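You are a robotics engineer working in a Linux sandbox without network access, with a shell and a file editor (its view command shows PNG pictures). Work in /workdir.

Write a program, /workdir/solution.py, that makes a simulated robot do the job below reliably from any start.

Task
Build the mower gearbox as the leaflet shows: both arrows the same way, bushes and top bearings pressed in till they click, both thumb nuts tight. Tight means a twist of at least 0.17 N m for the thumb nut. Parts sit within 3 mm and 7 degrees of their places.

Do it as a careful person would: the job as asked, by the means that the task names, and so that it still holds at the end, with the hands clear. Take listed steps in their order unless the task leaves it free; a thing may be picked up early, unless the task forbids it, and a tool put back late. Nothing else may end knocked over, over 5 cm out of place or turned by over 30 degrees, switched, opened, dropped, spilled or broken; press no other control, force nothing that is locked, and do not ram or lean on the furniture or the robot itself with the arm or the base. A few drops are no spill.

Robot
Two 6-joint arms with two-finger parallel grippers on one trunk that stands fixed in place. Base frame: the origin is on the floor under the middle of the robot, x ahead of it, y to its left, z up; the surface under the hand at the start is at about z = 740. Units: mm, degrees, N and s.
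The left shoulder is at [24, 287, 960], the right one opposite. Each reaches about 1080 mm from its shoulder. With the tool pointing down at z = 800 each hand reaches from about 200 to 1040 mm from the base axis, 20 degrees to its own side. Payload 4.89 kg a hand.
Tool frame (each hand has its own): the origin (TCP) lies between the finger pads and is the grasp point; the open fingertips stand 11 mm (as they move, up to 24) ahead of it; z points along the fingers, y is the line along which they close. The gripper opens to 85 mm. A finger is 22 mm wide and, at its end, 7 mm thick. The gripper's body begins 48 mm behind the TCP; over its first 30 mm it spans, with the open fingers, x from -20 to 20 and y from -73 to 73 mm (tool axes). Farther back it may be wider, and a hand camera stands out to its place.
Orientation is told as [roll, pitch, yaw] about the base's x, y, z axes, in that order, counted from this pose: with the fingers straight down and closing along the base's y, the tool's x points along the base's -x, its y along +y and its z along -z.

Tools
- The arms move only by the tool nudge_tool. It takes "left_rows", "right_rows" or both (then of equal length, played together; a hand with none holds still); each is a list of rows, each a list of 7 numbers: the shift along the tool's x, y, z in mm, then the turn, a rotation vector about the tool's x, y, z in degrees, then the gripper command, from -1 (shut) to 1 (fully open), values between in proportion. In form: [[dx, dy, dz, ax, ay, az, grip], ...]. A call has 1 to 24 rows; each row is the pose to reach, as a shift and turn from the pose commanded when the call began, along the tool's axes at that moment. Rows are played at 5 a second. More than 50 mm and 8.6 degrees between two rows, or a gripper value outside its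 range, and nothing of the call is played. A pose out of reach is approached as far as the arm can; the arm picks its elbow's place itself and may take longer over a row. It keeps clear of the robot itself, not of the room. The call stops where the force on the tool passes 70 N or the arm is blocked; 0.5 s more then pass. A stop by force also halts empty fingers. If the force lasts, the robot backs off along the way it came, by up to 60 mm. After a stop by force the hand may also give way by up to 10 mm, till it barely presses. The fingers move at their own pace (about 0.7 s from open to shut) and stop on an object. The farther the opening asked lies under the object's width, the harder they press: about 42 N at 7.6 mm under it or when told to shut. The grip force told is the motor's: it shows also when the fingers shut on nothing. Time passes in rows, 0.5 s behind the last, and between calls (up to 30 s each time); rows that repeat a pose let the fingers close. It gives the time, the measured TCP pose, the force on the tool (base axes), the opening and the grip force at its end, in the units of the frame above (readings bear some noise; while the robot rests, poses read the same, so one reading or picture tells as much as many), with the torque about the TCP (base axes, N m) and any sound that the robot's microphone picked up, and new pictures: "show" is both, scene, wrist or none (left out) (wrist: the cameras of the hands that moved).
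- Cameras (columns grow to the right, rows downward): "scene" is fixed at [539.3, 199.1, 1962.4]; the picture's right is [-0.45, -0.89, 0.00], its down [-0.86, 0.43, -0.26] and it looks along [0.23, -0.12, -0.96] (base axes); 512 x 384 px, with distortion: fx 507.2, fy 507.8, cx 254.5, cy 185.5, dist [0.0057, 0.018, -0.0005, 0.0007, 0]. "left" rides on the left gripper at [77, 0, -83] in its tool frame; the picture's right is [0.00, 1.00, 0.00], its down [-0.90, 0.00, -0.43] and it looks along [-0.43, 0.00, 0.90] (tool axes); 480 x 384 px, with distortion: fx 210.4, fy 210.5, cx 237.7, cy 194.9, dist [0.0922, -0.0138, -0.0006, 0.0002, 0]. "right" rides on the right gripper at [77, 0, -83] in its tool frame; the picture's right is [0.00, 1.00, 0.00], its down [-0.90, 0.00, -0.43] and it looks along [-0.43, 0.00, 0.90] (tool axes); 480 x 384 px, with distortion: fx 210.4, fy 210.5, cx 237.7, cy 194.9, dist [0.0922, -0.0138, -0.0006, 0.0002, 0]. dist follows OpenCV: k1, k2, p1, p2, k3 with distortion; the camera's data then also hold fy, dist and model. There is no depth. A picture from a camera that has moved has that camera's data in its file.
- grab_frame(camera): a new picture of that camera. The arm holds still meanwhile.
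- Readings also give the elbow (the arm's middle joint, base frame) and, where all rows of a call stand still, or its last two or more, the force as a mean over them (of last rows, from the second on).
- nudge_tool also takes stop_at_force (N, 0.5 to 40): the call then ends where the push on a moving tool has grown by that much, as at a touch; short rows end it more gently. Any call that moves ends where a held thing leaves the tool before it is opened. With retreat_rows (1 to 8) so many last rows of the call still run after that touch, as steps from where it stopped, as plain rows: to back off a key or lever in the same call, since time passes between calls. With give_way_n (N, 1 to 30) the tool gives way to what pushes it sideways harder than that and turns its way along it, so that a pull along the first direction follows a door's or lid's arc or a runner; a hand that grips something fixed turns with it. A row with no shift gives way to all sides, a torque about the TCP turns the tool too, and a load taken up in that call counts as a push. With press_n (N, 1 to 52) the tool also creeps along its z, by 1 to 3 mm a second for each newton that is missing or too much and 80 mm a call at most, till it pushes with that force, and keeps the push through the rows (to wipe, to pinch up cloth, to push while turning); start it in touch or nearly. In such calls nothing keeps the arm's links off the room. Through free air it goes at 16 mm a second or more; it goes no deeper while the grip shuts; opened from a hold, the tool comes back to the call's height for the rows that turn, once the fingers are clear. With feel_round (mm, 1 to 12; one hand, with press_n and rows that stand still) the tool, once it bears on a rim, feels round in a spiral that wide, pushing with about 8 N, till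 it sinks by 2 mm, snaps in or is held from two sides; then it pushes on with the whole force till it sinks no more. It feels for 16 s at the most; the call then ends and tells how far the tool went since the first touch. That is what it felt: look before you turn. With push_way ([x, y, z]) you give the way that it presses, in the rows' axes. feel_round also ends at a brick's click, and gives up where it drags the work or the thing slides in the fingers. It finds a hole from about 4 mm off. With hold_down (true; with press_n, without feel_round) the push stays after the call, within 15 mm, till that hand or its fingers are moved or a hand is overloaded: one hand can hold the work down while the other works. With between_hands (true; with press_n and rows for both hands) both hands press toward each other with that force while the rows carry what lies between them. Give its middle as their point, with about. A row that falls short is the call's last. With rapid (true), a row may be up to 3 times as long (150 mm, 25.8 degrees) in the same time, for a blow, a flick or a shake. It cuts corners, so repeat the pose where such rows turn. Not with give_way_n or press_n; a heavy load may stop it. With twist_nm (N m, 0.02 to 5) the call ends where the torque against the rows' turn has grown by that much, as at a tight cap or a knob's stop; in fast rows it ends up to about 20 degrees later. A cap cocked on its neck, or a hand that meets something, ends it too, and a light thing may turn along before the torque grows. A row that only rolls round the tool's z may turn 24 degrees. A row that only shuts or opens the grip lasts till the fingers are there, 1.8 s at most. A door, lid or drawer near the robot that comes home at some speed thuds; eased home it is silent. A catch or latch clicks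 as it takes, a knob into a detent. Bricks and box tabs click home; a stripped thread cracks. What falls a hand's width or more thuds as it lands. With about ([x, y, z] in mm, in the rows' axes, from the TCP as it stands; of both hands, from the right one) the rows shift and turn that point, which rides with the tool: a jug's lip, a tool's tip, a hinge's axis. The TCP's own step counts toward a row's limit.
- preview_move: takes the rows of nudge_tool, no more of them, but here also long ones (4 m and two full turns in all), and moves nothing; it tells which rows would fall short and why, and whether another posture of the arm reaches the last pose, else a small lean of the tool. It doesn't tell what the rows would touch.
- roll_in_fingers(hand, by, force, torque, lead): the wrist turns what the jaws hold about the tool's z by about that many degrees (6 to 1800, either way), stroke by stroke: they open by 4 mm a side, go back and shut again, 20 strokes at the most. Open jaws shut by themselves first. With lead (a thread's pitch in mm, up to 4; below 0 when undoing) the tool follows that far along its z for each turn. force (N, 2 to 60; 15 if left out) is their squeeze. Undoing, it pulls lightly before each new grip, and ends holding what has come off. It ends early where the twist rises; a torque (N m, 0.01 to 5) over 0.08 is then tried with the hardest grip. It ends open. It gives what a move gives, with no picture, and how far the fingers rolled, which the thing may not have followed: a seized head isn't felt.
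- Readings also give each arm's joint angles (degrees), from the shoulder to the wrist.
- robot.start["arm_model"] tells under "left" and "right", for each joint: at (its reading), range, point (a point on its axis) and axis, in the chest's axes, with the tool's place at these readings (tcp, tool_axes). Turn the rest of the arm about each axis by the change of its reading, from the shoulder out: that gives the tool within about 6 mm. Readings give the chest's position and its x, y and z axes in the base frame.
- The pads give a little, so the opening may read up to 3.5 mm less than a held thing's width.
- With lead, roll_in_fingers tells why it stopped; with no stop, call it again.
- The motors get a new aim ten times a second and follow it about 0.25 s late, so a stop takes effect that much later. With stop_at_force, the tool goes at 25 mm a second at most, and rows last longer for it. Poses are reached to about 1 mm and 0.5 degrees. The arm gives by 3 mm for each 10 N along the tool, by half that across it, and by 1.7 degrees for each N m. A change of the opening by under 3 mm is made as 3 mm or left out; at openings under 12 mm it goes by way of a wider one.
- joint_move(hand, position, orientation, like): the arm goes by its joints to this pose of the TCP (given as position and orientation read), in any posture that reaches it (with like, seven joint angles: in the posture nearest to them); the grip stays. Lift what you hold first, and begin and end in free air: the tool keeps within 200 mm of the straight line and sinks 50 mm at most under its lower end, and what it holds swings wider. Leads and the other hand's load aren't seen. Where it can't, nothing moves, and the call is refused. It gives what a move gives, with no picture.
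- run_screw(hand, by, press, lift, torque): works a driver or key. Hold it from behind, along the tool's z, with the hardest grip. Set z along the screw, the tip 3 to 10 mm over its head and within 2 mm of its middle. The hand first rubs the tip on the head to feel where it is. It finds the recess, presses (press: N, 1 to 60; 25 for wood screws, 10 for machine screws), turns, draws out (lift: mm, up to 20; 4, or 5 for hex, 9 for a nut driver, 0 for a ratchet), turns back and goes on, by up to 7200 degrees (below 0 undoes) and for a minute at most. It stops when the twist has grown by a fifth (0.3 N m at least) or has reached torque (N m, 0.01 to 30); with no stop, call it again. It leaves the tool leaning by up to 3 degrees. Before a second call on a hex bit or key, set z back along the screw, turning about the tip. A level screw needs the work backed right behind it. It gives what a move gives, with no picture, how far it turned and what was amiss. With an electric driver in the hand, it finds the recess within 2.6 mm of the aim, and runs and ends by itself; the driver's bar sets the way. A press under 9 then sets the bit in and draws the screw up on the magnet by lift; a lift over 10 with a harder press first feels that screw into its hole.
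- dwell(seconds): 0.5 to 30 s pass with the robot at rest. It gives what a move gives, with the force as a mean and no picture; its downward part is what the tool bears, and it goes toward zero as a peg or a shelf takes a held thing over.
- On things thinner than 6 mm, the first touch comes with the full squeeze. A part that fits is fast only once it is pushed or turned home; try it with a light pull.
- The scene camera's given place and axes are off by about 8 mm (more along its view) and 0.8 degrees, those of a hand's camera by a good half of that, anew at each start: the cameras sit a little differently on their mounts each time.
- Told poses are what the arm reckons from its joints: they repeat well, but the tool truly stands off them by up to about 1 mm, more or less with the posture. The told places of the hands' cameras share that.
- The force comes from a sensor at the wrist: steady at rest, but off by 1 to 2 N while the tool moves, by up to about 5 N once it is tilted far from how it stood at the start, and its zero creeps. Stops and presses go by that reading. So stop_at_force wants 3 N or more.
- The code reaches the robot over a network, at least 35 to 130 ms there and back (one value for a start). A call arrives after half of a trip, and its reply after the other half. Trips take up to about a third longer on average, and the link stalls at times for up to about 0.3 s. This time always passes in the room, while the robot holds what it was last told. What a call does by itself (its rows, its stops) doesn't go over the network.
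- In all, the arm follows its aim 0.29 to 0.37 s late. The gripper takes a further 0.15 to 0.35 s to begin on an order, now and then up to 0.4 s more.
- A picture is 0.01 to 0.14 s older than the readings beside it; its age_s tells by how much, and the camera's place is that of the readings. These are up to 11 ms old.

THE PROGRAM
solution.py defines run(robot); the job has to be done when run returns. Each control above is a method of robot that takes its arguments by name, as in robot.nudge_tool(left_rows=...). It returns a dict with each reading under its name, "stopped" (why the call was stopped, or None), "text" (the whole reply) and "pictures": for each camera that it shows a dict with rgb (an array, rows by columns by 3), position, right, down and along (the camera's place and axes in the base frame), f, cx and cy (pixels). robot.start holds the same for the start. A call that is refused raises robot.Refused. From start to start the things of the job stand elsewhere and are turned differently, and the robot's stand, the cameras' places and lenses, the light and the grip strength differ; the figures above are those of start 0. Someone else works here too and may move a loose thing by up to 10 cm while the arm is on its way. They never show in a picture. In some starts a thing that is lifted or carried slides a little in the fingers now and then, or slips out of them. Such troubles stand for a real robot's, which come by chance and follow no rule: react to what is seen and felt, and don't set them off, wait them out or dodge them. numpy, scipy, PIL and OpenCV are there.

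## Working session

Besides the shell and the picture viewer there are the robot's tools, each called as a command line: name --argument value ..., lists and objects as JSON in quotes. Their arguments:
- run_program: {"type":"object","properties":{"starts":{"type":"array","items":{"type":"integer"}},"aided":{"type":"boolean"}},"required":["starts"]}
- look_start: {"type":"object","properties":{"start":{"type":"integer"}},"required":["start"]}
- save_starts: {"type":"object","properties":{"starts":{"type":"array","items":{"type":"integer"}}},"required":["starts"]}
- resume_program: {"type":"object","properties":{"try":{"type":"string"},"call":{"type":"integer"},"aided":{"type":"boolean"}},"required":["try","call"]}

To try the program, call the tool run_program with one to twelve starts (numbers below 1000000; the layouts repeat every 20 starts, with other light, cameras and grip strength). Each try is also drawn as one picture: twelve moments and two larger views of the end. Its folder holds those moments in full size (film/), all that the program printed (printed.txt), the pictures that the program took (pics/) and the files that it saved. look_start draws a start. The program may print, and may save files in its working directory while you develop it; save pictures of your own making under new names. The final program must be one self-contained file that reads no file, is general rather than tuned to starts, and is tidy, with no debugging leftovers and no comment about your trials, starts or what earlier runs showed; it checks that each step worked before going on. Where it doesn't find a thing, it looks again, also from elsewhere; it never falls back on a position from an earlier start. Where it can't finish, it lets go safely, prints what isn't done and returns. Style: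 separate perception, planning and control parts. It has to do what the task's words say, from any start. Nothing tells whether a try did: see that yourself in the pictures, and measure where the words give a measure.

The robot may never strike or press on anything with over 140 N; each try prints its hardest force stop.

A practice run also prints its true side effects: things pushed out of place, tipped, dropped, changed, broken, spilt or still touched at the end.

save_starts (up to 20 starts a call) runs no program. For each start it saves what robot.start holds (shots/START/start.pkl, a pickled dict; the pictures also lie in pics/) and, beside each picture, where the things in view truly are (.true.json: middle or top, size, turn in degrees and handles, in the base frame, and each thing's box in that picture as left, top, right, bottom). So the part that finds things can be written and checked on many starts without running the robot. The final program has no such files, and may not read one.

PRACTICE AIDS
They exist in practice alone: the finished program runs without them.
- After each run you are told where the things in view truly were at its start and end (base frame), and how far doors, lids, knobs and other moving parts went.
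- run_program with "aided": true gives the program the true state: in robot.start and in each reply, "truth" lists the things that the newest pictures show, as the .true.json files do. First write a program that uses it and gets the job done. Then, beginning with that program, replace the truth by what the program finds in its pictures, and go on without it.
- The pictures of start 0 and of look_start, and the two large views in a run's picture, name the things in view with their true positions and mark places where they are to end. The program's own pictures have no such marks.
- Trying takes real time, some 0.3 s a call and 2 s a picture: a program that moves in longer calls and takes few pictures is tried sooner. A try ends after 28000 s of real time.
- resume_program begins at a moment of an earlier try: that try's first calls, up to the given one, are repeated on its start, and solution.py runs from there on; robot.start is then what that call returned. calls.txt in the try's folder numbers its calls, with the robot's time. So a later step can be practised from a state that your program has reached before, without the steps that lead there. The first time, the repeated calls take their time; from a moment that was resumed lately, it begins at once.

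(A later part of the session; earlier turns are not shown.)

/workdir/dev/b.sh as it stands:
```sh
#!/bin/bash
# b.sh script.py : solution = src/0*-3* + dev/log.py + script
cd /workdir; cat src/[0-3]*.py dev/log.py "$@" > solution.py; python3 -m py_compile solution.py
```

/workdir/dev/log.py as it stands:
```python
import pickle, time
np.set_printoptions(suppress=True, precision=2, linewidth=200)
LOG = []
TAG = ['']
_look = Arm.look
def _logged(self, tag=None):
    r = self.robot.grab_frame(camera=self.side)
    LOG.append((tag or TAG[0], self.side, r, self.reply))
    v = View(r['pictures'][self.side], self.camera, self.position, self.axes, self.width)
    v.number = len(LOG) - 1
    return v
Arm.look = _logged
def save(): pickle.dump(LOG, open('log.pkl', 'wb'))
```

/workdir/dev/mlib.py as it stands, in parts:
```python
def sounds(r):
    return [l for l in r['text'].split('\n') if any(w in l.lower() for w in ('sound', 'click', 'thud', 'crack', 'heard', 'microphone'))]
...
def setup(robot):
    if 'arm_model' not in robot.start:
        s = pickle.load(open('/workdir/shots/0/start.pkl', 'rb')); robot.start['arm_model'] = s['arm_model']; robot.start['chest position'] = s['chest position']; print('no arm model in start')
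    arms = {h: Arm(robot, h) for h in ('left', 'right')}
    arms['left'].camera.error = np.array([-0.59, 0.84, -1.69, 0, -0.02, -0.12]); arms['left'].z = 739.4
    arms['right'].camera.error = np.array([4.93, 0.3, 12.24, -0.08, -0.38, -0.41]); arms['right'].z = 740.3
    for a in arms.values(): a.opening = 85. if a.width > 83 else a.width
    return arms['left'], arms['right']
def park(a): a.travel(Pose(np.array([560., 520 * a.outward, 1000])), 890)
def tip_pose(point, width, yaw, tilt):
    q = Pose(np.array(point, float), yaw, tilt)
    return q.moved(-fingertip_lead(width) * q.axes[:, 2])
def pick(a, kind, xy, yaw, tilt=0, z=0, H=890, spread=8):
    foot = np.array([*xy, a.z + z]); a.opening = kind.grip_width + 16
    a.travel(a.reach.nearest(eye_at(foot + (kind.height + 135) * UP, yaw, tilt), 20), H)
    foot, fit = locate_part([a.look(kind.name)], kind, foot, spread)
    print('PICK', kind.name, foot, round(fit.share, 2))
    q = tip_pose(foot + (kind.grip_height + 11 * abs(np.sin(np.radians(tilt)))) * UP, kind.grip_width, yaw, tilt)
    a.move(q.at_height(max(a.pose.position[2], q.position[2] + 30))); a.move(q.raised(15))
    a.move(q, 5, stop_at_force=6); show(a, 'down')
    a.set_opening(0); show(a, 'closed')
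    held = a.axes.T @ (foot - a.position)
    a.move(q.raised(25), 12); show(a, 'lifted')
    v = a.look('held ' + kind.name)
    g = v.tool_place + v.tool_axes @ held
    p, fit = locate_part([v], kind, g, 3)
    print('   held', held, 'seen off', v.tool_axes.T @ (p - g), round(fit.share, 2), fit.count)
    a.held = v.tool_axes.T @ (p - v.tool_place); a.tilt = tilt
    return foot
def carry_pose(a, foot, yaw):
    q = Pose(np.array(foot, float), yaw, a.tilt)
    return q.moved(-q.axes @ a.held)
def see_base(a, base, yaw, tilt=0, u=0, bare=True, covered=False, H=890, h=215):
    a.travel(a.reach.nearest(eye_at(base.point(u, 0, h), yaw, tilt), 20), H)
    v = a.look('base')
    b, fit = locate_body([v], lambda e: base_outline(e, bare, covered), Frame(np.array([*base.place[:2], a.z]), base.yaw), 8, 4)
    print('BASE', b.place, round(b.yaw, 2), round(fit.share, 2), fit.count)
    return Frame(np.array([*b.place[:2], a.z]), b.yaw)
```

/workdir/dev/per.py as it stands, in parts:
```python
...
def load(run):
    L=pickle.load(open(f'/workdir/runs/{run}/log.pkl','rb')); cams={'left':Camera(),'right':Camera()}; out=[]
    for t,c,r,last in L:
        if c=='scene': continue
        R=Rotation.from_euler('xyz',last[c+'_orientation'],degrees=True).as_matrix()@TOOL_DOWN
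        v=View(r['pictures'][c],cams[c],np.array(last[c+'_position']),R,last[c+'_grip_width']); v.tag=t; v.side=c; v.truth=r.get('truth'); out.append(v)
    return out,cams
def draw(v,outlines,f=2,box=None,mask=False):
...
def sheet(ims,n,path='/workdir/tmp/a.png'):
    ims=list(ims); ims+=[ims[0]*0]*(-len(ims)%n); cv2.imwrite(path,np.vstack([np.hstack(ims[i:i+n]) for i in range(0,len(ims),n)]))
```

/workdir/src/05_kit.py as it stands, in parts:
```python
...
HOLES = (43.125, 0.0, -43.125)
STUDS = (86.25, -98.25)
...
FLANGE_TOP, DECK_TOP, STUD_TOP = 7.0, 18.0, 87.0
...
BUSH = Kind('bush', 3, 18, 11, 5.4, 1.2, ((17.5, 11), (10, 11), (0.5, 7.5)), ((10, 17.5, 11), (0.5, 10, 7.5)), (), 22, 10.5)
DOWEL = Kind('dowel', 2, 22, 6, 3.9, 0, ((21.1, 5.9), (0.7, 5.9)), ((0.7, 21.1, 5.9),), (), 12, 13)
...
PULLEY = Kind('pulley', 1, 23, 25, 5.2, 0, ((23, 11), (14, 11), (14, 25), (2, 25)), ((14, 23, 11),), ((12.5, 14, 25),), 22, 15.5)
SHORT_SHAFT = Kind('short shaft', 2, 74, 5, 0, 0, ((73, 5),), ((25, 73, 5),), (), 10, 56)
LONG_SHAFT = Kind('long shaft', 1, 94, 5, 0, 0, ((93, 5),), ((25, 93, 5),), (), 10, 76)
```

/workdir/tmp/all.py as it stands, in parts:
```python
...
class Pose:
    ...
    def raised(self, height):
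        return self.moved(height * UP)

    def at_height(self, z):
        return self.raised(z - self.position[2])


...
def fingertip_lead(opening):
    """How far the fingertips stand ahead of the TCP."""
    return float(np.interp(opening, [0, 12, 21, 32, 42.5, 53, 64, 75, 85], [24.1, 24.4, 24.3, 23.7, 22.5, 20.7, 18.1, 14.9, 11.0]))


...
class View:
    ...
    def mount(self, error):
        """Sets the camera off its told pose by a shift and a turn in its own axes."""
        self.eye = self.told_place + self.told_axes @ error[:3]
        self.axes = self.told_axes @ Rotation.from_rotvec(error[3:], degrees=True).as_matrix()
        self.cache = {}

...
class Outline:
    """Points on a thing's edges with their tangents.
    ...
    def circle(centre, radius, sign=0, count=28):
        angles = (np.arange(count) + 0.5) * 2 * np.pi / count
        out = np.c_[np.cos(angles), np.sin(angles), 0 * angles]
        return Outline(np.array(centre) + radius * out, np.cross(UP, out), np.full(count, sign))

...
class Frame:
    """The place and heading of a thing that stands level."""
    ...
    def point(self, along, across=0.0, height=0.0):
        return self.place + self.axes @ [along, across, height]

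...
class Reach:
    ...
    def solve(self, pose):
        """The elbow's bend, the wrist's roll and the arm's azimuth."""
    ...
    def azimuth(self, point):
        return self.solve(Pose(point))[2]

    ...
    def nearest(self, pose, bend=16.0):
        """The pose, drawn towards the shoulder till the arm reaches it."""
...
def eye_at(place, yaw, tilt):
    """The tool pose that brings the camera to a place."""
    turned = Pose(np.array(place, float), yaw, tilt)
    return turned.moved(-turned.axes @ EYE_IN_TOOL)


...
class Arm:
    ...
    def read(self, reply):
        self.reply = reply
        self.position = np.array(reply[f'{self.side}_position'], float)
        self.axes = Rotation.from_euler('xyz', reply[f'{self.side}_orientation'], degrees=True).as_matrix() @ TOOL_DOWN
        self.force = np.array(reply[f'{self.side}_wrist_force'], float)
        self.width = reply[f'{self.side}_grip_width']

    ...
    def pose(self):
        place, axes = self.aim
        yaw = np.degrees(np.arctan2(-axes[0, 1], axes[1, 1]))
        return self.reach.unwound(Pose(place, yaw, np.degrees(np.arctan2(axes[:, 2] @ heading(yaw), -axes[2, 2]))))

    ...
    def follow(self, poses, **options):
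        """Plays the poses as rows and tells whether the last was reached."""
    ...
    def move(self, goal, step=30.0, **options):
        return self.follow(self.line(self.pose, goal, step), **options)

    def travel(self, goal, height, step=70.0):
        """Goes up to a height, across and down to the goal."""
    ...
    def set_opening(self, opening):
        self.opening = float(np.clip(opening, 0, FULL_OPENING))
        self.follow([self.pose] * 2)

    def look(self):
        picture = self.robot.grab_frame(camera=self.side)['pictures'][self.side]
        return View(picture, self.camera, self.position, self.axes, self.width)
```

```bash
cd /workdir && cut -c1-260 runs/009_start0/printed.txt | head -48; python3 - <<'E'
import pickle
L=pickle.load(open('/workdir/runs/009_start0/log.pkl','rb'))
print(L[-1][3]['text'][600:1400])
E
```

```text
PICK bush [645.85  89.52 739.4 ] 0.73
down           [646.2  89.4 774.4] tip 11.43 F [-0.3  0.   0.4] M [0.01, -0.05, 0.03] w 38.4 0.0 None [] t 35.6
closed         [646.3  89.4 774.4] tip 10.13 F [-0.5 -0.1  0.3] M [0.03, -0.09, 0.03] w 21.6 42.0 None [] t 37.4
lifted         [645.6  89.6 799.2] tip 34.93 F [0.6 0.3 0.3] M [-0.04, 0.07, 0.01] w 21.6 42.2 None [] t 38.8
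   held [ 0.   -0.49 35.  ] seen off [-0.04  0.44  0.  ] 0.64 41
BASE [802.23 -27.82 739.06] 98.04 0.93 204
hover          [796.   14.5 795.7] tip 31.41 F [ 0.2 -0.5  0.1] M [0.08, 0.02, 0.04] w 21.1 41.3 None [] t 46.1
   err [-0.24 -0.42  3.3 ]
in -1          [795.7  14.8 791.4] tip 27.11 F [ 0.2 -0.8 -0.3] M [0.1, 0.02, 0.02] w 21.1 41.8 None [] t 47.7
in -2.5        [795.9  15.  790. ] tip 25.71 F [ 0.3 -0.1  0.1] M [0.02, 0.01, 0.02] w 21.1 41.7 None [] t 48.7
in -4          [795.9  14.9 789. ] tip 24.71 F [-0.1 -0.3  0.2] M [0.06, -0.02, 0.02] w 21.1 41.6 None [] t 49.6
in -6          [796.2  14.8 786. ] tip 21.71 F [-0.2 -0.2  0.1] M [0.04, -0.05, 0.03] w 21.1 41.6 None [] t 50.9
in -8          [796.   14.7 784.3] tip 20.01 F [0.5 0.1 0.2] M [0.0, 0.05, 0.01] w 21.1 41.9 None [] t 51.9
in -10         [796.1  14.7 783.4] tip 19.11 F [0.1 0.1 2.1] M [0.02, 0.03, 0.02] w 21.1 41.1 None [] t 52.9
touch          [796.   14.7 791.4] tip 27.0 F [-0.1  0.   0.6] M [0.01, -0.04, 0.02] w 12.0 0.1 stopped in row 9 (left hand): the force on the tool changed by as much as was asked; the commanded pose now lies on the row's line, as far along as the tool got [] 
press 10       [796.4  14.6 791. ] tip 26.6 F [-2.5  1.5  9.6] M [0.01, 0.02, 0.02] w 12.0 0.2 None [] t 64.4
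press 20       [796.6  14.6 790.8] tip 26.41 F [-5.1  2.6 20.5] M [0.08, 0.09, 0.02] w 12.5 2.0 None [] t 66.8
press 30       [797.9  14.7 789.3] tip 24.95 F [-1.4  2.1 27.7] M [0.26, 0.07, 0.03] w 10.1 1.1 None ['heard: snap'] t 69.9
press 40       [798.4  14.7 789.2] tip 24.84 F [-4.3  3.6 40. ] M [0.27, 0.21, -0.01] w 10.3 2.7 None [] t 72.3
press 52       [798.7  14.7 789.5] tip 25.13 F [-8.4  5.4 52.4] M [0.31, 0.42, -0.01] w 10.8 4.3 None [] t 74.7
PICK bush [740.65 118.23 739.4 ] 0.49
down           [740.8 118.1 774.1] tip 11.07 F [ 0.5 -0.9  0.2] M [0.14, 0.07, 0.03] w 37.9 0.1 None [] t 83.0
closed         [740.8 118.  774. ] tip 9.76 F [ 0.3 -0.6  0.9] M [0.1, 0.04, 0.03] w 22.1 42.5 None [] t 84.8
lifted         [740.8 118.1 799.2] tip 34.96 F [-0.1 -0.4 -0.1] M [0.07, -0.03, 0.01] w 22.1 41.6 None [] t 86.2
   held [ 0.12 -0.24 34.6 ] seen off [-0.85 -0.03 -0.  ] 0.57 36
BASE [802.29 -27.28 739.61] 98.04 0.8 174
hover          [802.4 -26.5 794.6] tip 30.36 F [ 0.4  0.3 -0.7] M [-0.04, 0.04, 0.03] w 22.1 41.9 None [] t 93.2
   err [-0.06  0.02  2.6 ]
in -1          [802.4 -26.7 790.7] tip 26.46 F [0.4 0.1 0.3] M [-0.04, 0.07, 0.02] w 22.1 41.7 None [] t 94.5
in -2.5        [802.4 -26.4 789.6] tip 25.36 F [ 0.3  0.  -0.4] M [0.0, 0.05, 0.04] w 22.1 42.1 None [] t 95.5
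in -4          [802.5 -26.6 787.4] tip 23.16 F [-0.1  0.3 -0.3] M [-0.02, -0.04, 0.01] w 22.1 41.4 None [] t 96.5
in -6          [802.4 -26.7 785.6] tip 21.36 F [-0.2  0.3 -0.8] M [-0.04, -0.04, 0.03] w 22.1 41.9 None [] t 97.6
in -8          [802.2 -26.6 783.7] tip 19.46 F [-0.6  0.3 -0.6] M [-0.07, -0.09, 0.03] w 22.1 41.8 None [] t 98.6
in -10         [802.3 -26.6 783.3] tip 19.06 F [-1.  -0.1  2.6] M [0.03, -0.1, 0.03] w 22.1 42.0 None [] t 99.6
touch          [802.4 -27.5 791.1] tip 26.71 F [ 1.1 -0.5  0.1] M [0.08, 0.14, 0.03] w 11.5 0.1 stopped in row 8 (left hand): the force on the tool changed by as much as was asked; the commanded pose now lies on the row's line, as far along as the tool got [] 
press 10       [802.7 -27.6 791. ] tip 26.61 F [ 1.1 -0.2  9.8] M [0.04, 0.12, 0.04] w 11.5 0.1 None [] t 110.9
press 20       [802.9 -27.8 790.9] tip 26.5 F [-1.   0.4 20.1] M [0.1, 0.23, 0.04] w 12.0 0.6 None [] t 113.3
press 30       [802.9 -27.8 790.1] tip 25.7 F [-3.6  2.3 29.6] M [0.11, 0.37, 0.01] w 12.0 1.4 None ['heard: snap'] t 115.7
press 40       [803.1 -27.8 790. ] tip 25.61 F [-5.8  3.7 38.8] M [0.1, 0.5, 0.03] w 12.5 2.8 None [] t 118.1
press 52       [803.  -27.8 790. ] tip 25.62 F [-11.1   5.6  52.8] M [0.25, 0.41, 0.02] w 11.3 12.8 None [] t 120.6
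clock: 121.7
left_position: [801.7, -27.5, 790.3]
left_orientation: [-0.3, 0.2, -82.0]
left_wrist_force: [0.1, -0.7, -0.2]
left_moment: [0.11, 0.02, 0.03]
left_grip_width: 11.5
left_grasp_force: 0.7
left_joint angles: [22.2, 64.1, 0.0, 42.7, 106.4, 90.0, -59.8]
allow a turn about the tool's z of: [110.0, -230.0]
chest position: [-0.3, -0.2, 960.1]
chest axes: [[1.0, 0.0, 0.0001], [0.0, 1.0, 0.0], [-0.0001, 0.0, 1.0]]
stopped in row 1 (left hand): the held thing left the tool; the commanded pose is now the measured one
```

```bash
cd /workdir && cat >> dev/mlib.py <<'E'
def show(a, tag, z0=740.):
    r = a.reply
    print(f'{tag:10s}', a.position, 'tip', round(a.position[2] - fingertip_lead(a.width) - a.z, 1), 'F', a.force, 'M', r[a.side + '_moment'], 'w', a.width, (r['stopped'] or '')[28:70], sounds(r) or '', 't', r['clock'])
def go(a, q, step=30, **kw):
    for _ in range(3):
        if a.move(q, step, **kw) or 'left the tool' not in (a.reply['stopped'] or ''): return
        show(a, 'left tool')
def lower(a, q, steps, limit=12):
    for dz in steps:
        a.move(q.raised(dz), 3); show(a, f'in {dz}')
        if a.force[2] > limit: break
    a.move(a.pose.at_height(a.position[2]))
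def press(a, top, yaw, w=12, forces=(15, 25, 35, 45, 52)):
    a.set_opening(w); p = tip_pose(top, w, yaw, 0)
    a.move(p.raised(8)); a.move(p.raised(-2), 2, stop_at_force=5); show(a, 'touch')
    for f in forces:
        a.follow([a.pose] * 6, press_n=f); show(a, f'press {f}')
        if sounds(a.reply): break
    go(a, a.pose.raised(20))
E
cat > dev/m2.py <<'E'
def run(robot):
    L, R = setup(robot); go(L, L.pose.raised(40))
    base = Frame(np.array([802., -27.4, L.z]), 98.06); Y = base.yaw - 180
    pick(L, DOWEL, (719, 307.5), 0)
    base = see_base(L, base, Y, bare=False)
    q = carry_pose(L, base.point(STUDS[0], 0, STUD_TOP), Y)
    L.travel(q.raised(12), 900); L.move(q.raised(3), 5); show(L, 'hover'); L.look('hover')
    lower(L, q, (-1, -3, -6, -12, -20, -30, -40, -50, -60, -68, -71, -74, -77, -80)); L.look('in')
    L.set_opening(24); go(L, q.raised(15)); L.look('done'); park(L)
    az = R.reach.azimuth(np.array([916, 6, 760.]))
    pick(R, BUSH, (916, 6), az + 160, -16)
    base = see_base(R, base, base.yaw, bare=False)
    q = carry_pose(R, base.point(HOLES[2], 0, DECK_TOP), base.yaw)
    R.travel(q.raised(12), 900); R.move(q.raised(3), 5); show(R, 'hover'); R.look('hover')
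    lower(R, q, (-1, -3, -6, -8, -10)); R.set_opening(34); go(R, R.pose.raised(25)); R.move(replace(R.pose, tilt=0))
    press(R, base.point(HOLES[2], 0, DECK_TOP + 8), base.yaw); park(R)
    az = L.reach.azimuth(np.array([979, 263, 760.]))
    pick(L, DOWEL, (979, 262.5), az + 160, -14, H=900)
    base = see_base(L, base, base.yaw, bare=False, H=900)
    q = carry_pose(L, base.point(STUDS[1], 0, STUD_TOP), base.yaw); print(L.reach.solve(q))
    L.travel(q.raised(12), 900); L.move(q.raised(3), 5); show(L, 'hover'); L.look('hover')
    lower(L, q, (-1, -3, -6, -12, -20, -30, -40, -50, -60, -68, -71, -74, -77, -80)); L.look('in')
    L.set_opening(24); go(L, q.raised(15)); L.look('done')
    L.set_opening(30)
    for yaw, tilt in ((150, -20), (60, 0), (-40, 0), (-120, 0)):
        L.travel(L.reach.nearest(eye_at([893, 179, 965], yaw, tilt)), 890); L.look('rack')
    save()
E
dev/b.sh dev/mlib.py dev/m2.py
```

```text
(no output)
```

resume_program --try "009_start0" --call 66

```text
start 0: the program ran to its end; ended at 235 s after 98 calls; force stops 0; side effects: none; picture: runs/010_start0/film.png
truly, at the start (base frame, mm): gearbox base middle [877.0, -93.0, 783.0], turned 3.0 degrees; long shaft middle [873.0, 214.0, 793.0], turned -61.0 degrees; short shaft middle [893.0, 179.0, 783.0], turned -61.0 degrees; short shaft middle [912.0, 144.0, 783.0], turned -61.0 degrees; gear spacer middle [620.0, 157.0, 746.0], turned -111.0 degrees; large gear middle [759.0, 596.0, 752.0], turned -103.0 degrees; double gear middle [717.0, 454.0, 756.0], turned 126.0 degrees; small gear middle [634.0, 340.0, 750.0], turned 124.0 degrees; gearbox cover middle [918.0, -306.0, 768.0], turned 166.0 degrees; hollow dowel middle [719.0, 308.0, 751.0], turned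 -96.0 degrees; hollow dowel middle [979.0, 263.0, 751.0], turned -133.0 degrees; belt pulley middle [744.0, -326.0, 751.0], turned -168.0 degrees; bronze bush middle [916.0, 6.0, 749.0], turned -116.0 degrees; bronze bush middle [645.0, 90.0, 749.0], turned 92.0 degrees; bronze bush middle [741.0, 119.0, 749.0], turned 80.0 degrees; top bearing middle [736.0, -237.0, 748.0], turned 147.0 degrees
truly, at the end (base frame, mm): gearbox base middle [803.0, -33.0, 783.0], turned -82.0 degrees; long shaft middle [873.0, 214.0, 793.0], turned -61.0 degrees; short shaft middle [893.0, 179.0, 783.0], turned -61.0 degrees; short shaft middle [912.0, 144.0, 783.0], turned -61.0 degrees; gear spacer middle [620.0, 157.0, 746.0], turned -111.0 degrees; large gear middle [759.0, 596.0, 752.0], turned -103.0 degrees; double gear middle [717.0, 454.0, 756.0], turned 126.0 degrees; gearbox cover middle [918.0, -306.0, 768.0], turned 166.0 degrees; hollow dowel middle [791.0, 58.0, 758.0], turned -177.0 degrees; hollow dowel middle [1040.0, 257.0, 751.0], turned -130.0 degrees; belt pulley middle [744.0, -326.0, 751.0], turned -168.0 degrees; bronze bush middle [813.0, -73.0, 767.0], turned 163.0 degrees; bronze bush middle [796.0, 16.0, 757.0], turned 93.0 degrees; bronze bush middle [803.0, -27.0, 758.0], turned 81.0 degrees; top bearing middle [736.0, -237.0, 748.0], turned 147.0 degrees; top bearing middle [952.0, 58.0, 748.0], turned 83.0 degrees
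  0.35 37.3 ] seen off [-4.07  3.83 -1.18] 0.24 13
BASE [801.94 -27.1  740.82] 98.05 0.96 121
hover      [812.  -66.8 798.8] tip 34.2 F [-0.4  0.   0.5] M [0.05, -0.06, 0.02] w 21.6   t 162.7
in -1      [811.8 -66.6 795.2] tip 30.6 F [-0.5 -0.2  1.1] M [0.02, -0.06, 0.0] w 21.6   t 164.1
in -3      [811.8 -66.6 795.1] tip 30.5 F [-2.  -0.6  6.5] M [-0.07, -0.06, -0.01] w 21.6   t 165.1
in -6      [811.7 -66.5 795.1] tip 30.5 F [-3.4 -1.8 12.4] M [-0.02, -0.01, -0.03] w 21.6   t 166.3
touch      [808.6 -70.1 800.1] tip 35.4 F [-0.2 -0.1  1.4] M [0.02, -0.02, 0.0] w 12.0 ): the force on the tool changed by as muc  t 175.8
press 15   [808.8 -70.  800. ] tip 35.3 F [-0.7 -0.3 13.8] M [0.0, -0.26, 0.0] w 12.5   t 177.8
press 25   [809.3 -69.9 799.9] tip 35.2 F [-1.5 -1.7 24. ] M [-0.11, -0.23, -0.02] w 12.7   t 179.8
press 35   [809.4 -69.8 800. ] tip 35.3 F [-4.9 -2.9 34.8] M [-0.17, -0.19, -0.04] w 11.5   t 181.8
press 45   [810.  -69.4 800.1] tip 35.4 F [-7.5 -3.9 44.9] M [-0.2, -0.19, -0.04] w 11.5   t 183.8
press 52   [809.8 -69.4 800.1] tip 35.4 F [-11.2  -5.1  53.3] M [-0.29, -0.12, -0.07] w 11.5   t 185.8
left tool  [809.3 -69.7 800.3] tip 35.6 F [-0.2 -0.1  1.7] M [0.01, -0.03, -0.01] w 12.5 ): the held thing left the tool; the comma  t 187.4
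PICK dowel [970.3 262.5 739.4] 0.0
down       [964.4 265.1 779.1] tip 15.8 F [-0.3  0.  -0.3] M [-0.01, -0.08, 0.04] w 27.6   t 199.0
closed     [964.1 264.7 778.9] tip 15.4 F [-1.   0.1  0.2] M [-0.01, -0.13, 0.04] w 0.0   t 200.8
lifted     [964.2 264.7 804. ] tip 40.5 F [-0.3  0.4 -0.6] M [-0.06, -0.09, -0.01] w 0.0   t 202.2
   held [-3.18 -0.19 39.92] seen off [ 2.99 -6.99  0.74] 0.0 0
BASE [802.31 -27.77 739.82] 98.12 0.98 128
(np.float64(33.82222630726397), np.float64(123.05733739621964), np.float64(-24.150752187370774))
hover      [ 807.9 -116.6  868.5] tip 105.0 F [-0.5 -0.8  1. ] M [0.14, -0.07, 0.09] w 0.0   t 209.3
in -1      [ 807.8 -116.5  864.8] tip 101.3 F [-0.4 -0.7  0.6] M [0.12, -0.05, 0.08] w 0.0   t 210.7
in -3      [ 807.7 -116.7  862.7] tip 99.2 F [-1.1 -0.6  0.9] M [0.12, -0.16, 0.09] w 0.0   t 211.7
in -6      [ 807.6 -116.5  859.7] tip 96.2 F [-0.6 -0.2  1. ] M [0.06, -0.08, 0.08] w 0.0   t 212.7
in -12     [ 807.9 -116.5  853.8] tip 90.3 F [0.2 0.1 1.3] M [0.03, 0.04, 0.04] w 0.0   t 213.9
in -20     [ 807.7 -116.6  849.2] tip 85.7 F [-1.   0.7  7.1] M [-0.03, -0.02, 0.04] w 0.0   t 215.3
in -30     [ 807.4 -116.5  848.9] tip 85.4 F [-5.6  3.4 21.9] M [-0.07, -0.02, 0.0] w 0.0   t 216.9
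```

```bash
cd /workdir && cut -c1-200 runs/010_start0/printed.txt
```

```text
PICK dowel [719.23 307.51 739.4 ] 0.55
down       [719.3 307.5 776.7] tip 13.4 F [ 0.8 -0.8  0.1] M [0.13, 0.1, 0.04] w 28.1   t 109.0
closed     [719.3 307.5 776.7] tip 12.9 F [ 0.4 -0.8  0. ] M [0.14, 0.04, 0.05] w 12.0   t 110.8
lifted     [719.  307.7 801.7] tip 37.9 F [ 0.3 -0.6 -0.5] M [0.1, 0.04, 0.01] w 12.0   t 112.2
   held [ 0.01  0.01 37.3 ] seen off [-0.06 -0.5  -0.  ] 0.68 26
BASE [802.24 -27.6  739.52] 98.01 0.9 104
hover      [790.   57.6 867.1] tip 103.3 F [ 0.6 -0.6  0.3] M [0.1, 0.08, 0.03] w 12.0   t 119.5
in -1      [790.5  57.8 863.1] tip 99.3 F [-0.3  1.1  1.1] M [0.0, 0.1, 0.03] w 12.0   t 120.8
in -3      [790.5  58.  862.8] tip 99.0 F [-0.8  1.2  3.9] M [0.04, 0.05, 0.03] w 12.0   t 121.8
in -6      [790.2  58.  857.5] tip 93.7 F [0.4 0.3 0.2] M [0.02, 0.09, 0.02] w 12.0   t 123.0
in -12     [790.4  58.  851.8] tip 88.0 F [1.  0.1 0.1] M [0.03, 0.15, 0.04] w 12.0   t 124.2
in -20     [790.1  57.9 843.5] tip 79.7 F [ 0.  -0.3 -0.2] M [0.08, -0.01, 0.02] w 12.0   t 125.6
in -30     [790.3  58.2 833.7] tip 69.9 F [-0.5  0.5  0.2] M [-0.01, -0.03, 0.02] w 12.0   t 127.2
in -40     [790.6  58.2 823.6] tip 59.8 F [-1.8  1.7  1.1] M [0.08, 0.09, 0.02] w 12.0   t 128.8
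in -50     [790.3  58.1 813.4] tip 49.6 F [-0.1 -0.4 -0.2] M [0.08, -0.04, 0.04] w 12.0   t 130.4
in -60     [790.5  58.2 804. ] tip 40.2 F [ 0.3 -0.7  0.3] M [0.15, 0.04, 0.03] w 12.0   t 132.0
in -68     [790.6  58.4 795.4] tip 31.6 F [ 0.2 -1.   1. ] M [0.16, 0.0, 0.04] w 12.0   t 133.4
in -71     [790.4  58.1 792. ] tip 28.2 F [-0.3 -0.6  0.9] M [0.09, -0.05, 0.03] w 12.0   t 134.4
in -74     [790.5  58.2 789.5] tip 25.7 F [ 0.   0.  -0.3] M [0.02, 0.0, 0.03] w 12.0   t 135.4
in -77     [790.6  58.3 786.4] tip 22.6 F [-0.7 -0.3  0.1] M [0.11, -0.03, 0.02] w 12.0   t 136.4
in -80     [790.5  58.3 783.6] tip 19.8 F [-0.6 -1.   0.1] M [0.16, -0.08, 0.01] w 12.0   t 137.4
PICK bush [916.26   6.17 740.3 ] 0.76
down       [909.6   6.7 777.2] tip 13.9 F [-0.7  0.1  0.3] M [-0.01, -0.08, -0.02] w 37.9   t 152.3
closed     [909.6   6.7 777.2] tip 12.6 F [-0.7  0.3  0.6] M [-0.03, -0.05, -0.04] w 21.6   t 154.1
lifted     [909.6   6.6 801.7] tip 37.1 F [-0.7  0.1 -1. ] M [-0.03, -0.13, -0.03] w 21.6   t 155.5
   held [-3.83  0.35 37.3 ] seen off [-4.07  3.83 -1.18] 0.24 13
BASE [801.94 -27.1  740.82] 98.05 0.96 121
hover      [812.  -66.8 798.8] tip 34.2 F [-0.4  0.   0.5] M [0.05, -0.06, 0.02] w 21.6   t 162.7
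in -1      [811.8 -66.6 795.2] tip 30.6 F [-0.5 -0.2  1.1] M [0.02, -0.06, 0.0] w 21.6   t 164.1
in -3      [811.8 -66.6 795.1] tip 30.5 F [-2.  -0.6  6.5] M [-0.07, -0.06, -0.01] w 21.6   t 165.1
in -6      [811.7 -66.5 795.1] tip 30.5 F [-3.4 -1.8 12.4] M [-0.02, -0.01, -0.03] w 21.6   t 166.3
touch      [808.6 -70.1 800.1] tip 35.4 F [-0.2 -0.1  1.4] M [0.02, -0.02, 0.0] w 12.0 ): the force on the tool changed by as muc  t 175.8
press 15   [808.8 -70.  800. ] tip 35.3 F [-0.7 -0.3 13.8] M [0.0, -0.26, 0.0] w 12.5   t 177.8
press 25   [809.3 -69.9 799.9] tip 35.2 F [-1.5 -1.7 24. ] M [-0.11, -0.23, -0.02] w 12.7   t 179.8
press 35   [809.4 -69.8 800. ] tip 35.3 F [-4.9 -2.9 34.8] M [-0.17, -0.19, -0.04] w 11.5   t 181.8
press 45   [810.  -69.4 800.1] tip 35.4 F [-7.5 -3.9 44.9] M [-0.2, -0.19, -0.04] w 11.5   t 183.8
press 52   [809.8 -69.4 800.1] tip 35.4 F [-11.2  -5.1  53.3] M [-0.29, -0.12, -0.07] w 11.5   t 185.8
left tool  [809.3 -69.7 800.3] tip 35.6 F [-0.2 -0.1  1.7] M [0.01, -0.03, -0.01] w 12.5 ): the held thing left the tool; the comma  t 187.4
PICK dowel [970.3 262.5 739.4] 0.0
down       [964.4 265.1 779.1] tip 15.8 F [-0.3  0.  -0.3] M [-0.01, -0.08, 0.04] w 27.6   t 199.0
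closed     [964.1 264.7 778.9] tip 15.4 F [-1.   0.1  0.2] M [-0.01, -0.13, 0.04] w 0.0   t 200.8
lifted     [964.2 264.7 804. ] tip 40.5 F [-0.3  0.4 -0.6] M [-0.06, -0.09, -0.01] w 0.0   t 202.2
   held [-3.18 -0.19 39.92] seen off [ 2.99 -6.99  0.74] 0.0 0
BASE [802.31 -27.77 739.82] 98.12 0.98 128
(np.float64(33.82222630726397), np.float64(123.05733739621964), np.float64(-24.150752187370774))
hover      [ 807.9 -116.6  868.5] tip 105.0 F [-0.5 -0.8  1. ] M [0.14, -0.07, 0.09] w 0.0   t 209.3
in -1      [ 807.8 -116.5  864.8] tip 101.3 F [-0.4 -0.7  0.6] M [0.12, -0.05, 0.08] w 0.0   t 210.7
in -3      [ 807.7 -116.7  862.7] tip 99.2 F [-1.1 -0.6  0.9] M [0.12, -0.16, 0.09] w 0.0   t 211.7
in -6      [ 807.6 -116.5  859.7] tip 96.2 F [-0.6 -0.2  1. ] M [0.06, -0.08, 0.08] w 0.0   t 212.7
in -12     [ 807.9 -116.5  853.8] tip 90.3 F [0.2 0.1 1.3] M [0.03, 0.04, 0.04] w 0.0   t 213.9
in -20     [ 807.7 -116.6  849.2] tip 85.7 F [-1.   0.7  7.1] M [-0.03, -0.02, 0.04] w 0.0   t 215.3
in -30     [ 807.4 -116.5  848.9] tip 85.4 F [-5.6  3.4 21.9] M [-0.07, -0.02, 0.0] w 0.0   t 216.9
```

```bash
cd /workdir && cat > tmp/v5.py <<'E'
exec(open('/workdir/dev/per.py').read())
ims=[]
for run in ('009_start0','010_start0'):
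    V,cams=load(run)
    for v in V:
        if v.tag.startswith('held') or v.tag in('hover',):
            ims.append(cv2.resize(v.rgb[165:285,168:308,::-1],None,fx=2.3,fy=2.3,interpolation=cv2.INTER_CUBIC))
sheet(ims,4)
E
python3 tmp/v5.py
```

```text
(no output)
```

View /workdir/tmp/a.png

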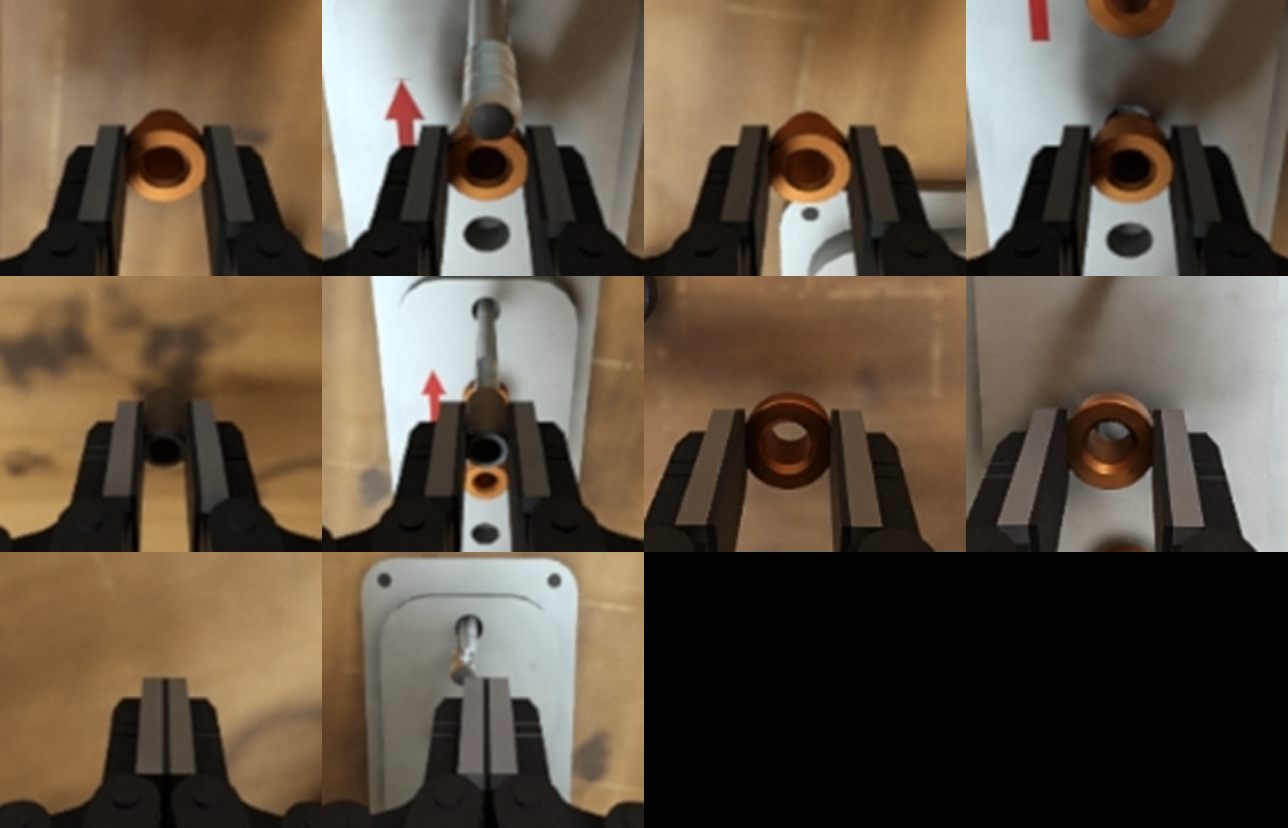

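```bash
cd /workdir && cat > tmp/v5.py <<'E'
exec(open('/workdir/dev/per.py').read())
ims=[]
V,cams=load('010_start0')
for v in V:
    if v.tag=='rack':
        v.mount(np.array([-0.59, 0.84, -1.69, 0, -0.02, -0.12]))
        ims.append(draw(v,[Outline.circle((x,y,z),7,0,8) for x,y,z in ((873,214,840),(893,179,820),(912,144,820))],2.4,((893,179,790),105)))
sheet(ims,2)
E
python3 tmp/v5.py; grep -n "" runs/010_start0/calls.txt | sed -n '28,40p'; head -3 runs/010_start0/calls.txt
```

```text
28:28 48.7 s nudge_tool
29:29 49.6 s nudge_tool
30:30 50.9 s nudge_tool
31:31 51.9 s nudge_tool
32:32 52.9 s nudge_tool
33:33 53.9 s nudge_tool
34:34 55.5 s nudge_tool
35:35 55.8 s grab_frame
36:36 56.8 s nudge_tool
37:37 58.4 s nudge_tool
38:38 59.4 s nudge_tool
39:39 62.0 s nudge_tool
40:40 64.4 s nudge_tool
1 2.1 s nudge_tool
2 5.0 s nudge_tool
3 6.8 s nudge_tool
```

View /workdir/tmp/a.png

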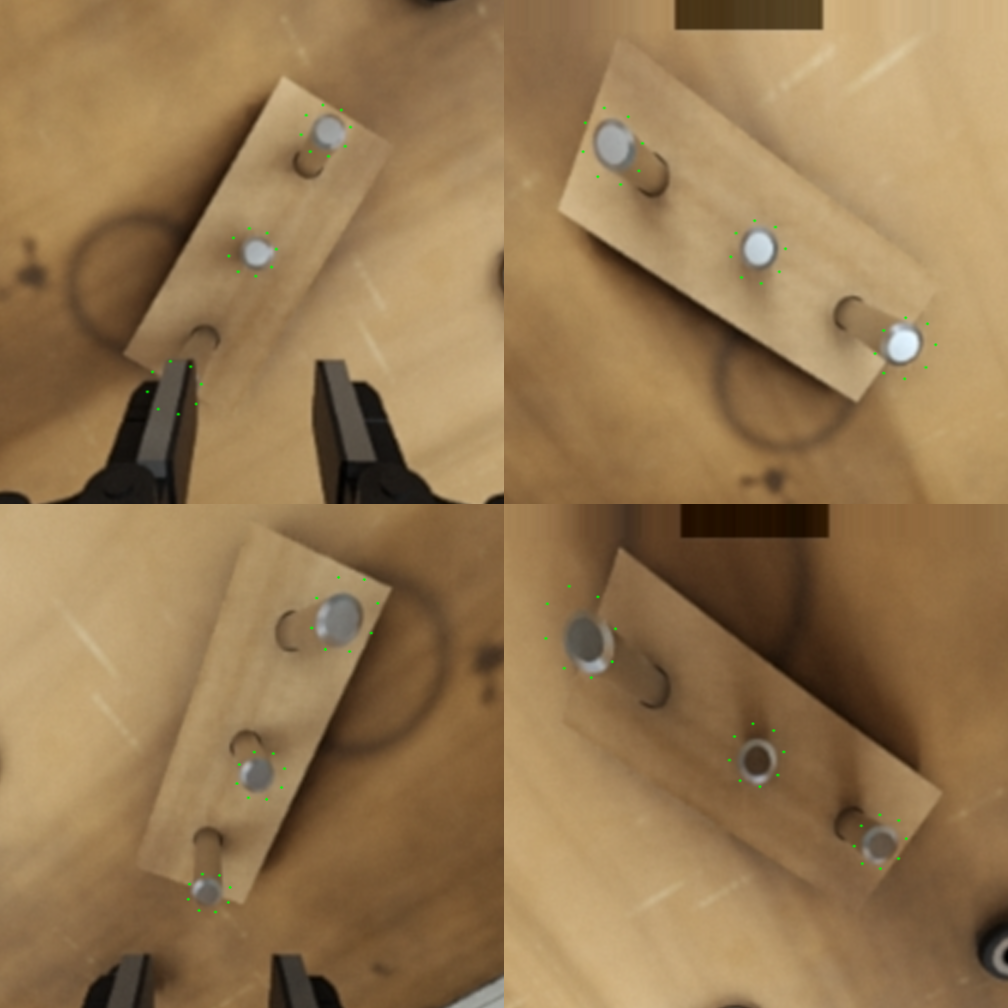

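```bash
cd /workdir && awk '$2>136 && $2<151' runs/010_start0/calls.txt; python3 - <<'E'
s=open('/workdir/src/05_kit.py').read()
s=s.replace("((73, 5),), ((25, 73, 5),)","((74, 3.9), (72.9, 5)), ((25, 72.9, 5),)").replace("((93, 5),), ((25, 93, 5),)","((94, 3.9), (92.9, 5)), ((25, 92.9, 5),)")
open('/workdir/src/05_kit.py','w').write(s)
s=open('/workdir/dev/mlib.py').read()
s=s.replace("a.held = v.tool_axes.T @ (p - v.tool_place);","a.held = held * [1, 0, 1];")
s=s.replace("    a.move(q.raised(25), 12); show(a, 'lifted')","    a.look('grasped ' + kind.name); a.move(q.raised(30), 10); show(a, 'lifted')")
s=s.replace("a.move(q, 5, stop_at_force=6); show(a, 'down')","a.move(q, 5, stop_at_force=6)")
open('/workdir/dev/mlib.py','w').write(s)
E
cat > dev/m2.py <<'E'
def run(robot):
    L, R = setup(robot)
    base = Frame(np.array([802., -27.4, L.z]), 98.06); Y = base.yaw - 180
    az = R.reach.azimuth(np.array([916, 6, 760.]))
    pick(R, BUSH, (916, 6), az + 160, -16)
    base = see_base(R, base, base.yaw, bare=False)
    q = carry_pose(R, base.point(HOLES[2], 0, DECK_TOP), base.yaw)
    R.travel(q.raised(12), 900); R.move(q.raised(3), 5); show(R, 'hover'); R.look('hover')
    lower(R, q, (-3, -6, -10)); R.set_opening(34); go(R, R.pose.raised(25)); R.move(replace(R.pose, tilt=0))
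    press(R, base.point(HOLES[2], 0, DECK_TOP + 8), base.yaw); park(R)
    for kind, xy, u in ((LONG_SHAFT, (873, 214), HOLES[0]), (SHORT_SHAFT, (893, 179), HOLES[1]), (SHORT_SHAFT, (912, 144), HOLES[2])):
        pick(L, kind, xy, 119, 0, z=6, H=900, spread=4)
        L.travel(L.pose.at_height(960), 900)
        base = see_base(L, base, base.yaw, bare=False, H=960, h=300)
        q = carry_pose(L, base.point(u, 0, DECK_TOP + 8), base.yaw)
        L.travel(q.raised(12), 960); L.move(q.raised(3), 5); show(L, 'hover'); L.look('hover')
        lower(L, q, (-1, -3, -6, -12, -17, -20, -23, -26, -29), 8); L.set_opening(24); go(L, L.pose.raised(30))
    save()
E
dev/b.sh dev/mlib.py dev/m2.py
```

```text
93 136.4 s nudge_tool
94 137.4 s nudge_tool
95 138.4 s nudge_tool
96 138.5 s grab_frame
97 140.2 s nudge_tool
98 141.8 s nudge_tool
99 141.9 s grab_frame
100 144.9 s nudge_tool
101 148.5 s nudge_tool
102 148.7 s grab_frame
103 149.9 s nudge_tool
104 150.9 s nudge_tool
```

resume_program --try "010_start0" --call 100

```text
start 0: the program ran to its end; ended at 281 s after 106 calls; force stops 0; side effects: none; picture: runs/011_start0/film.png
truly, at the start (base frame, mm): gearbox base middle [877.0, -93.0, 783.0], turned 3.0 degrees; long shaft middle [873.0, 214.0, 793.0], turned -61.0 degrees; short shaft middle [893.0, 179.0, 783.0], turned -61.0 degrees; short shaft middle [912.0, 144.0, 783.0], turned -61.0 degrees; gear spacer middle [620.0, 157.0, 746.0], turned -111.0 degrees; large gear middle [759.0, 596.0, 752.0], turned -103.0 degrees; double gear middle [717.0, 454.0, 756.0], turned 126.0 degrees; small gear middle [634.0, 340.0, 750.0], turned 124.0 degrees; gearbox cover middle [918.0, -306.0, 768.0], turned 166.0 degrees; hollow dowel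 middle [719.0, 308.0, 751.0], turned -96.0 degrees; hollow dowel middle [979.0, 263.0, 751.0], turned -133.0 degrees; belt pulley middle [744.0, -326.0, 751.0], turned -168.0 degrees; bronze bush middle [916.0, 6.0, 749.0], turned -116.0 degrees; bronze bush middle [645.0, 90.0, 749.0], turned 92.0 degrees; bronze bush middle [741.0, 119.0, 749.0], turned 80.0 degrees; top bearing middle [736.0, -237.0, 748.0], turned 147.0 degrees
truly, at the end (base frame, mm): gearbox base middle [803.0, -33.0, 783.0], turned -82.0 degrees; long shaft middle [796.0, 16.0, 794.0], turned -82.0 degrees; short shaft middle [803.0, -27.0, 784.0], turned -82.0 degrees; short shaft middle [808.0, -69.0, 784.0], turned -82.0 degrees; large gear middle [759.0, 596.0, 752.0], turned -103.0 degrees; double gear middle [717.0, 454.0, 756.0], turned 126.0 degrees; small gear middle [634.0, 340.0, 750.0], turned 124.0 degrees; gearbox cover middle [918.0, -306.0, 768.0], turned 166.0 degrees; hollow dowel middle [979.0, 263.0, 751.0], turned -133.0 degrees; belt pulley middle [744.0, -326.0, 751.0], turned -168.0 degrees; bronze bush middle [808.0, -69.0, 757.0], turned 164.0 degrees; bronze bush middle [796.0, 16.0, 757.0], turned 93.0 degrees; top bearing middle [736.0, -237.0, 748.0], turned 147.0 degrees; top bearing middle [952.0, 58.0, 748.0], turned 83.0 degrees; top bearing middle [614.0, -170.0, 748.0], turned -7.0 degrees; thumb nut middle [667.0, -88.0, 747.0], turned 48.0 degrees
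 846.] tip 82.2 F [-1.   1.3 13. ] M [0.09, 0.17, 0.05] w 10.1   t 212.3
PICK short shaft [892.05 177.96 745.4 ] 0.55
closed     [892.2 177.9 825.7] tip 61.9 F [ 0.  -0.1  0.4] M [0.01, -0.01, 0.04] w 10.1   t 224.9
lifted     [892.  178.  855.7] tip 91.9 F [ 0.4 -0.1 -0.5] M [-0.01, 0.05, 0.01] w 10.1   t 226.6
   held [-0.12 -0.04 80.3 ] seen off [0.19 0.4  0.  ] 0.6 18
BASE [802.35 -28.27 740.09] 98.11 1.0 138
hover      [802.2 -28.8 849.2] tip 85.4 F [ 0.1 -0.3 -0.3] M [0.04, 0.0, 0.03] w 10.1   t 234.4
in -1      [802.  -29.  844.8] tip 81.0 F [ 0.3  0.4 -0.2] M [-0.06, 0.04, 0.04] w 10.1   t 235.7
in -3      [802.6 -28.  842.5] tip 78.7 F [ 0.1 -0.2 -0.1] M [0.03, 0.01, 0.03] w 10.1   t 236.7
in -6      [802.7 -28.2 840.2] tip 76.4 F [-0.5  0.  -0.7] M [-0.01, -0.07, 0.04] w 10.1   t 237.7
in -12     [802.5 -28.  833.5] tip 69.7 F [0.5 0.  0.1] M [-0.01, 0.06, 0.05] w 10.1   t 239.1
in -17     [802.6 -28.1 828.8] tip 65.0 F [ 0.2 -0.3 -0.2] M [0.04, 0.02, 0.03] w 10.1   t 240.3
in -20     [802.6 -28.2 826.7] tip 62.9 F [ 0.9 -0.9  1.5] M [0.14, 0.09, 0.03] w 10.1   t 241.5
in -23     [802.6 -28.2 826.7] tip 62.9 F [-0.3 -0.1  7.8] M [0.14, 0.17, 0.02] w 10.1   t 242.7
in -26     [802.9 -28.7 826.6] tip 62.8 F [-1.1  1.3 19. ] M [0.14, 0.15, 0.03] w 10.1   t 244.1
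PICK short shaft [911.75 143.28 745.4 ] 0.57
closed     [911.7 142.9 825.8] tip 62.0 F [ 0.9 -0.7 -0.5] M [0.11, 0.08, 0.03] w 10.1   t 257.0
lifted     [911.8 142.9 856.1] tip 92.3 F [ 0.2 -0.6 -0.3] M [0.07, 0.03, 0.02] w 10.1   t 258.7
   held [-0.45 -0.23 80.4 ] seen off [-3.7   0.27 -0.01] 0.56 15
BASE [801.99 -28.17 739.8 ] 98.03 0.99 137
hover      [807.7 -71.3 848.8] tip 85.0 F [ 0.9 -0.7  0.5] M [0.1, 0.1, 0.03] w 10.1   t 266.5
in -1      [807.8 -71.2 844.3] tip 80.5 F [-0.2 -0.6 -0.2] M [0.08, -0.02, 0.03] w 10.1   t 267.8
in -3      [808.1 -70.9 843. ] tip 79.2 F [0.  0.6 2.1] M [0.08, -0.06, 0.04] w 10.1   t 268.8
in -6      [807.9 -70.8 839.7] tip 75.9 F [ 1.2  0.5 -0.4] M [0.11, 0.02, 0.04] w 10.1   t 270.0
in -12     [807.9 -71.1 833.7] tip 69.9 F [1.2 1.3 1. ] M [0.22, -0.07, 0.02] w 10.1   t 271.2
in -17     [808.2 -71.2 828.4] tip 64.6 F [0.8 0.6 0.5] M [0.05, -0.05, 0.03] w 10.1   t 272.4
in -20     [808.  -71.  826.9] tip 63.1 F [0.  0.1 2.5] M [0.07, -0.01, 0.02] w 10.1   t 273.4
in -23     [808.1 -71.  826.9] tip 63.1 F [-0.2  0.1  8. ] M [0.12, 0.08, 0.02] w 10.1   t 274.6
in -26     [808.5 -71.3 826.8] tip 63.0 F [-1.4  2.9 19.3] M [0.23, 0.14, 0.0] w 10.1   t 276.0
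```

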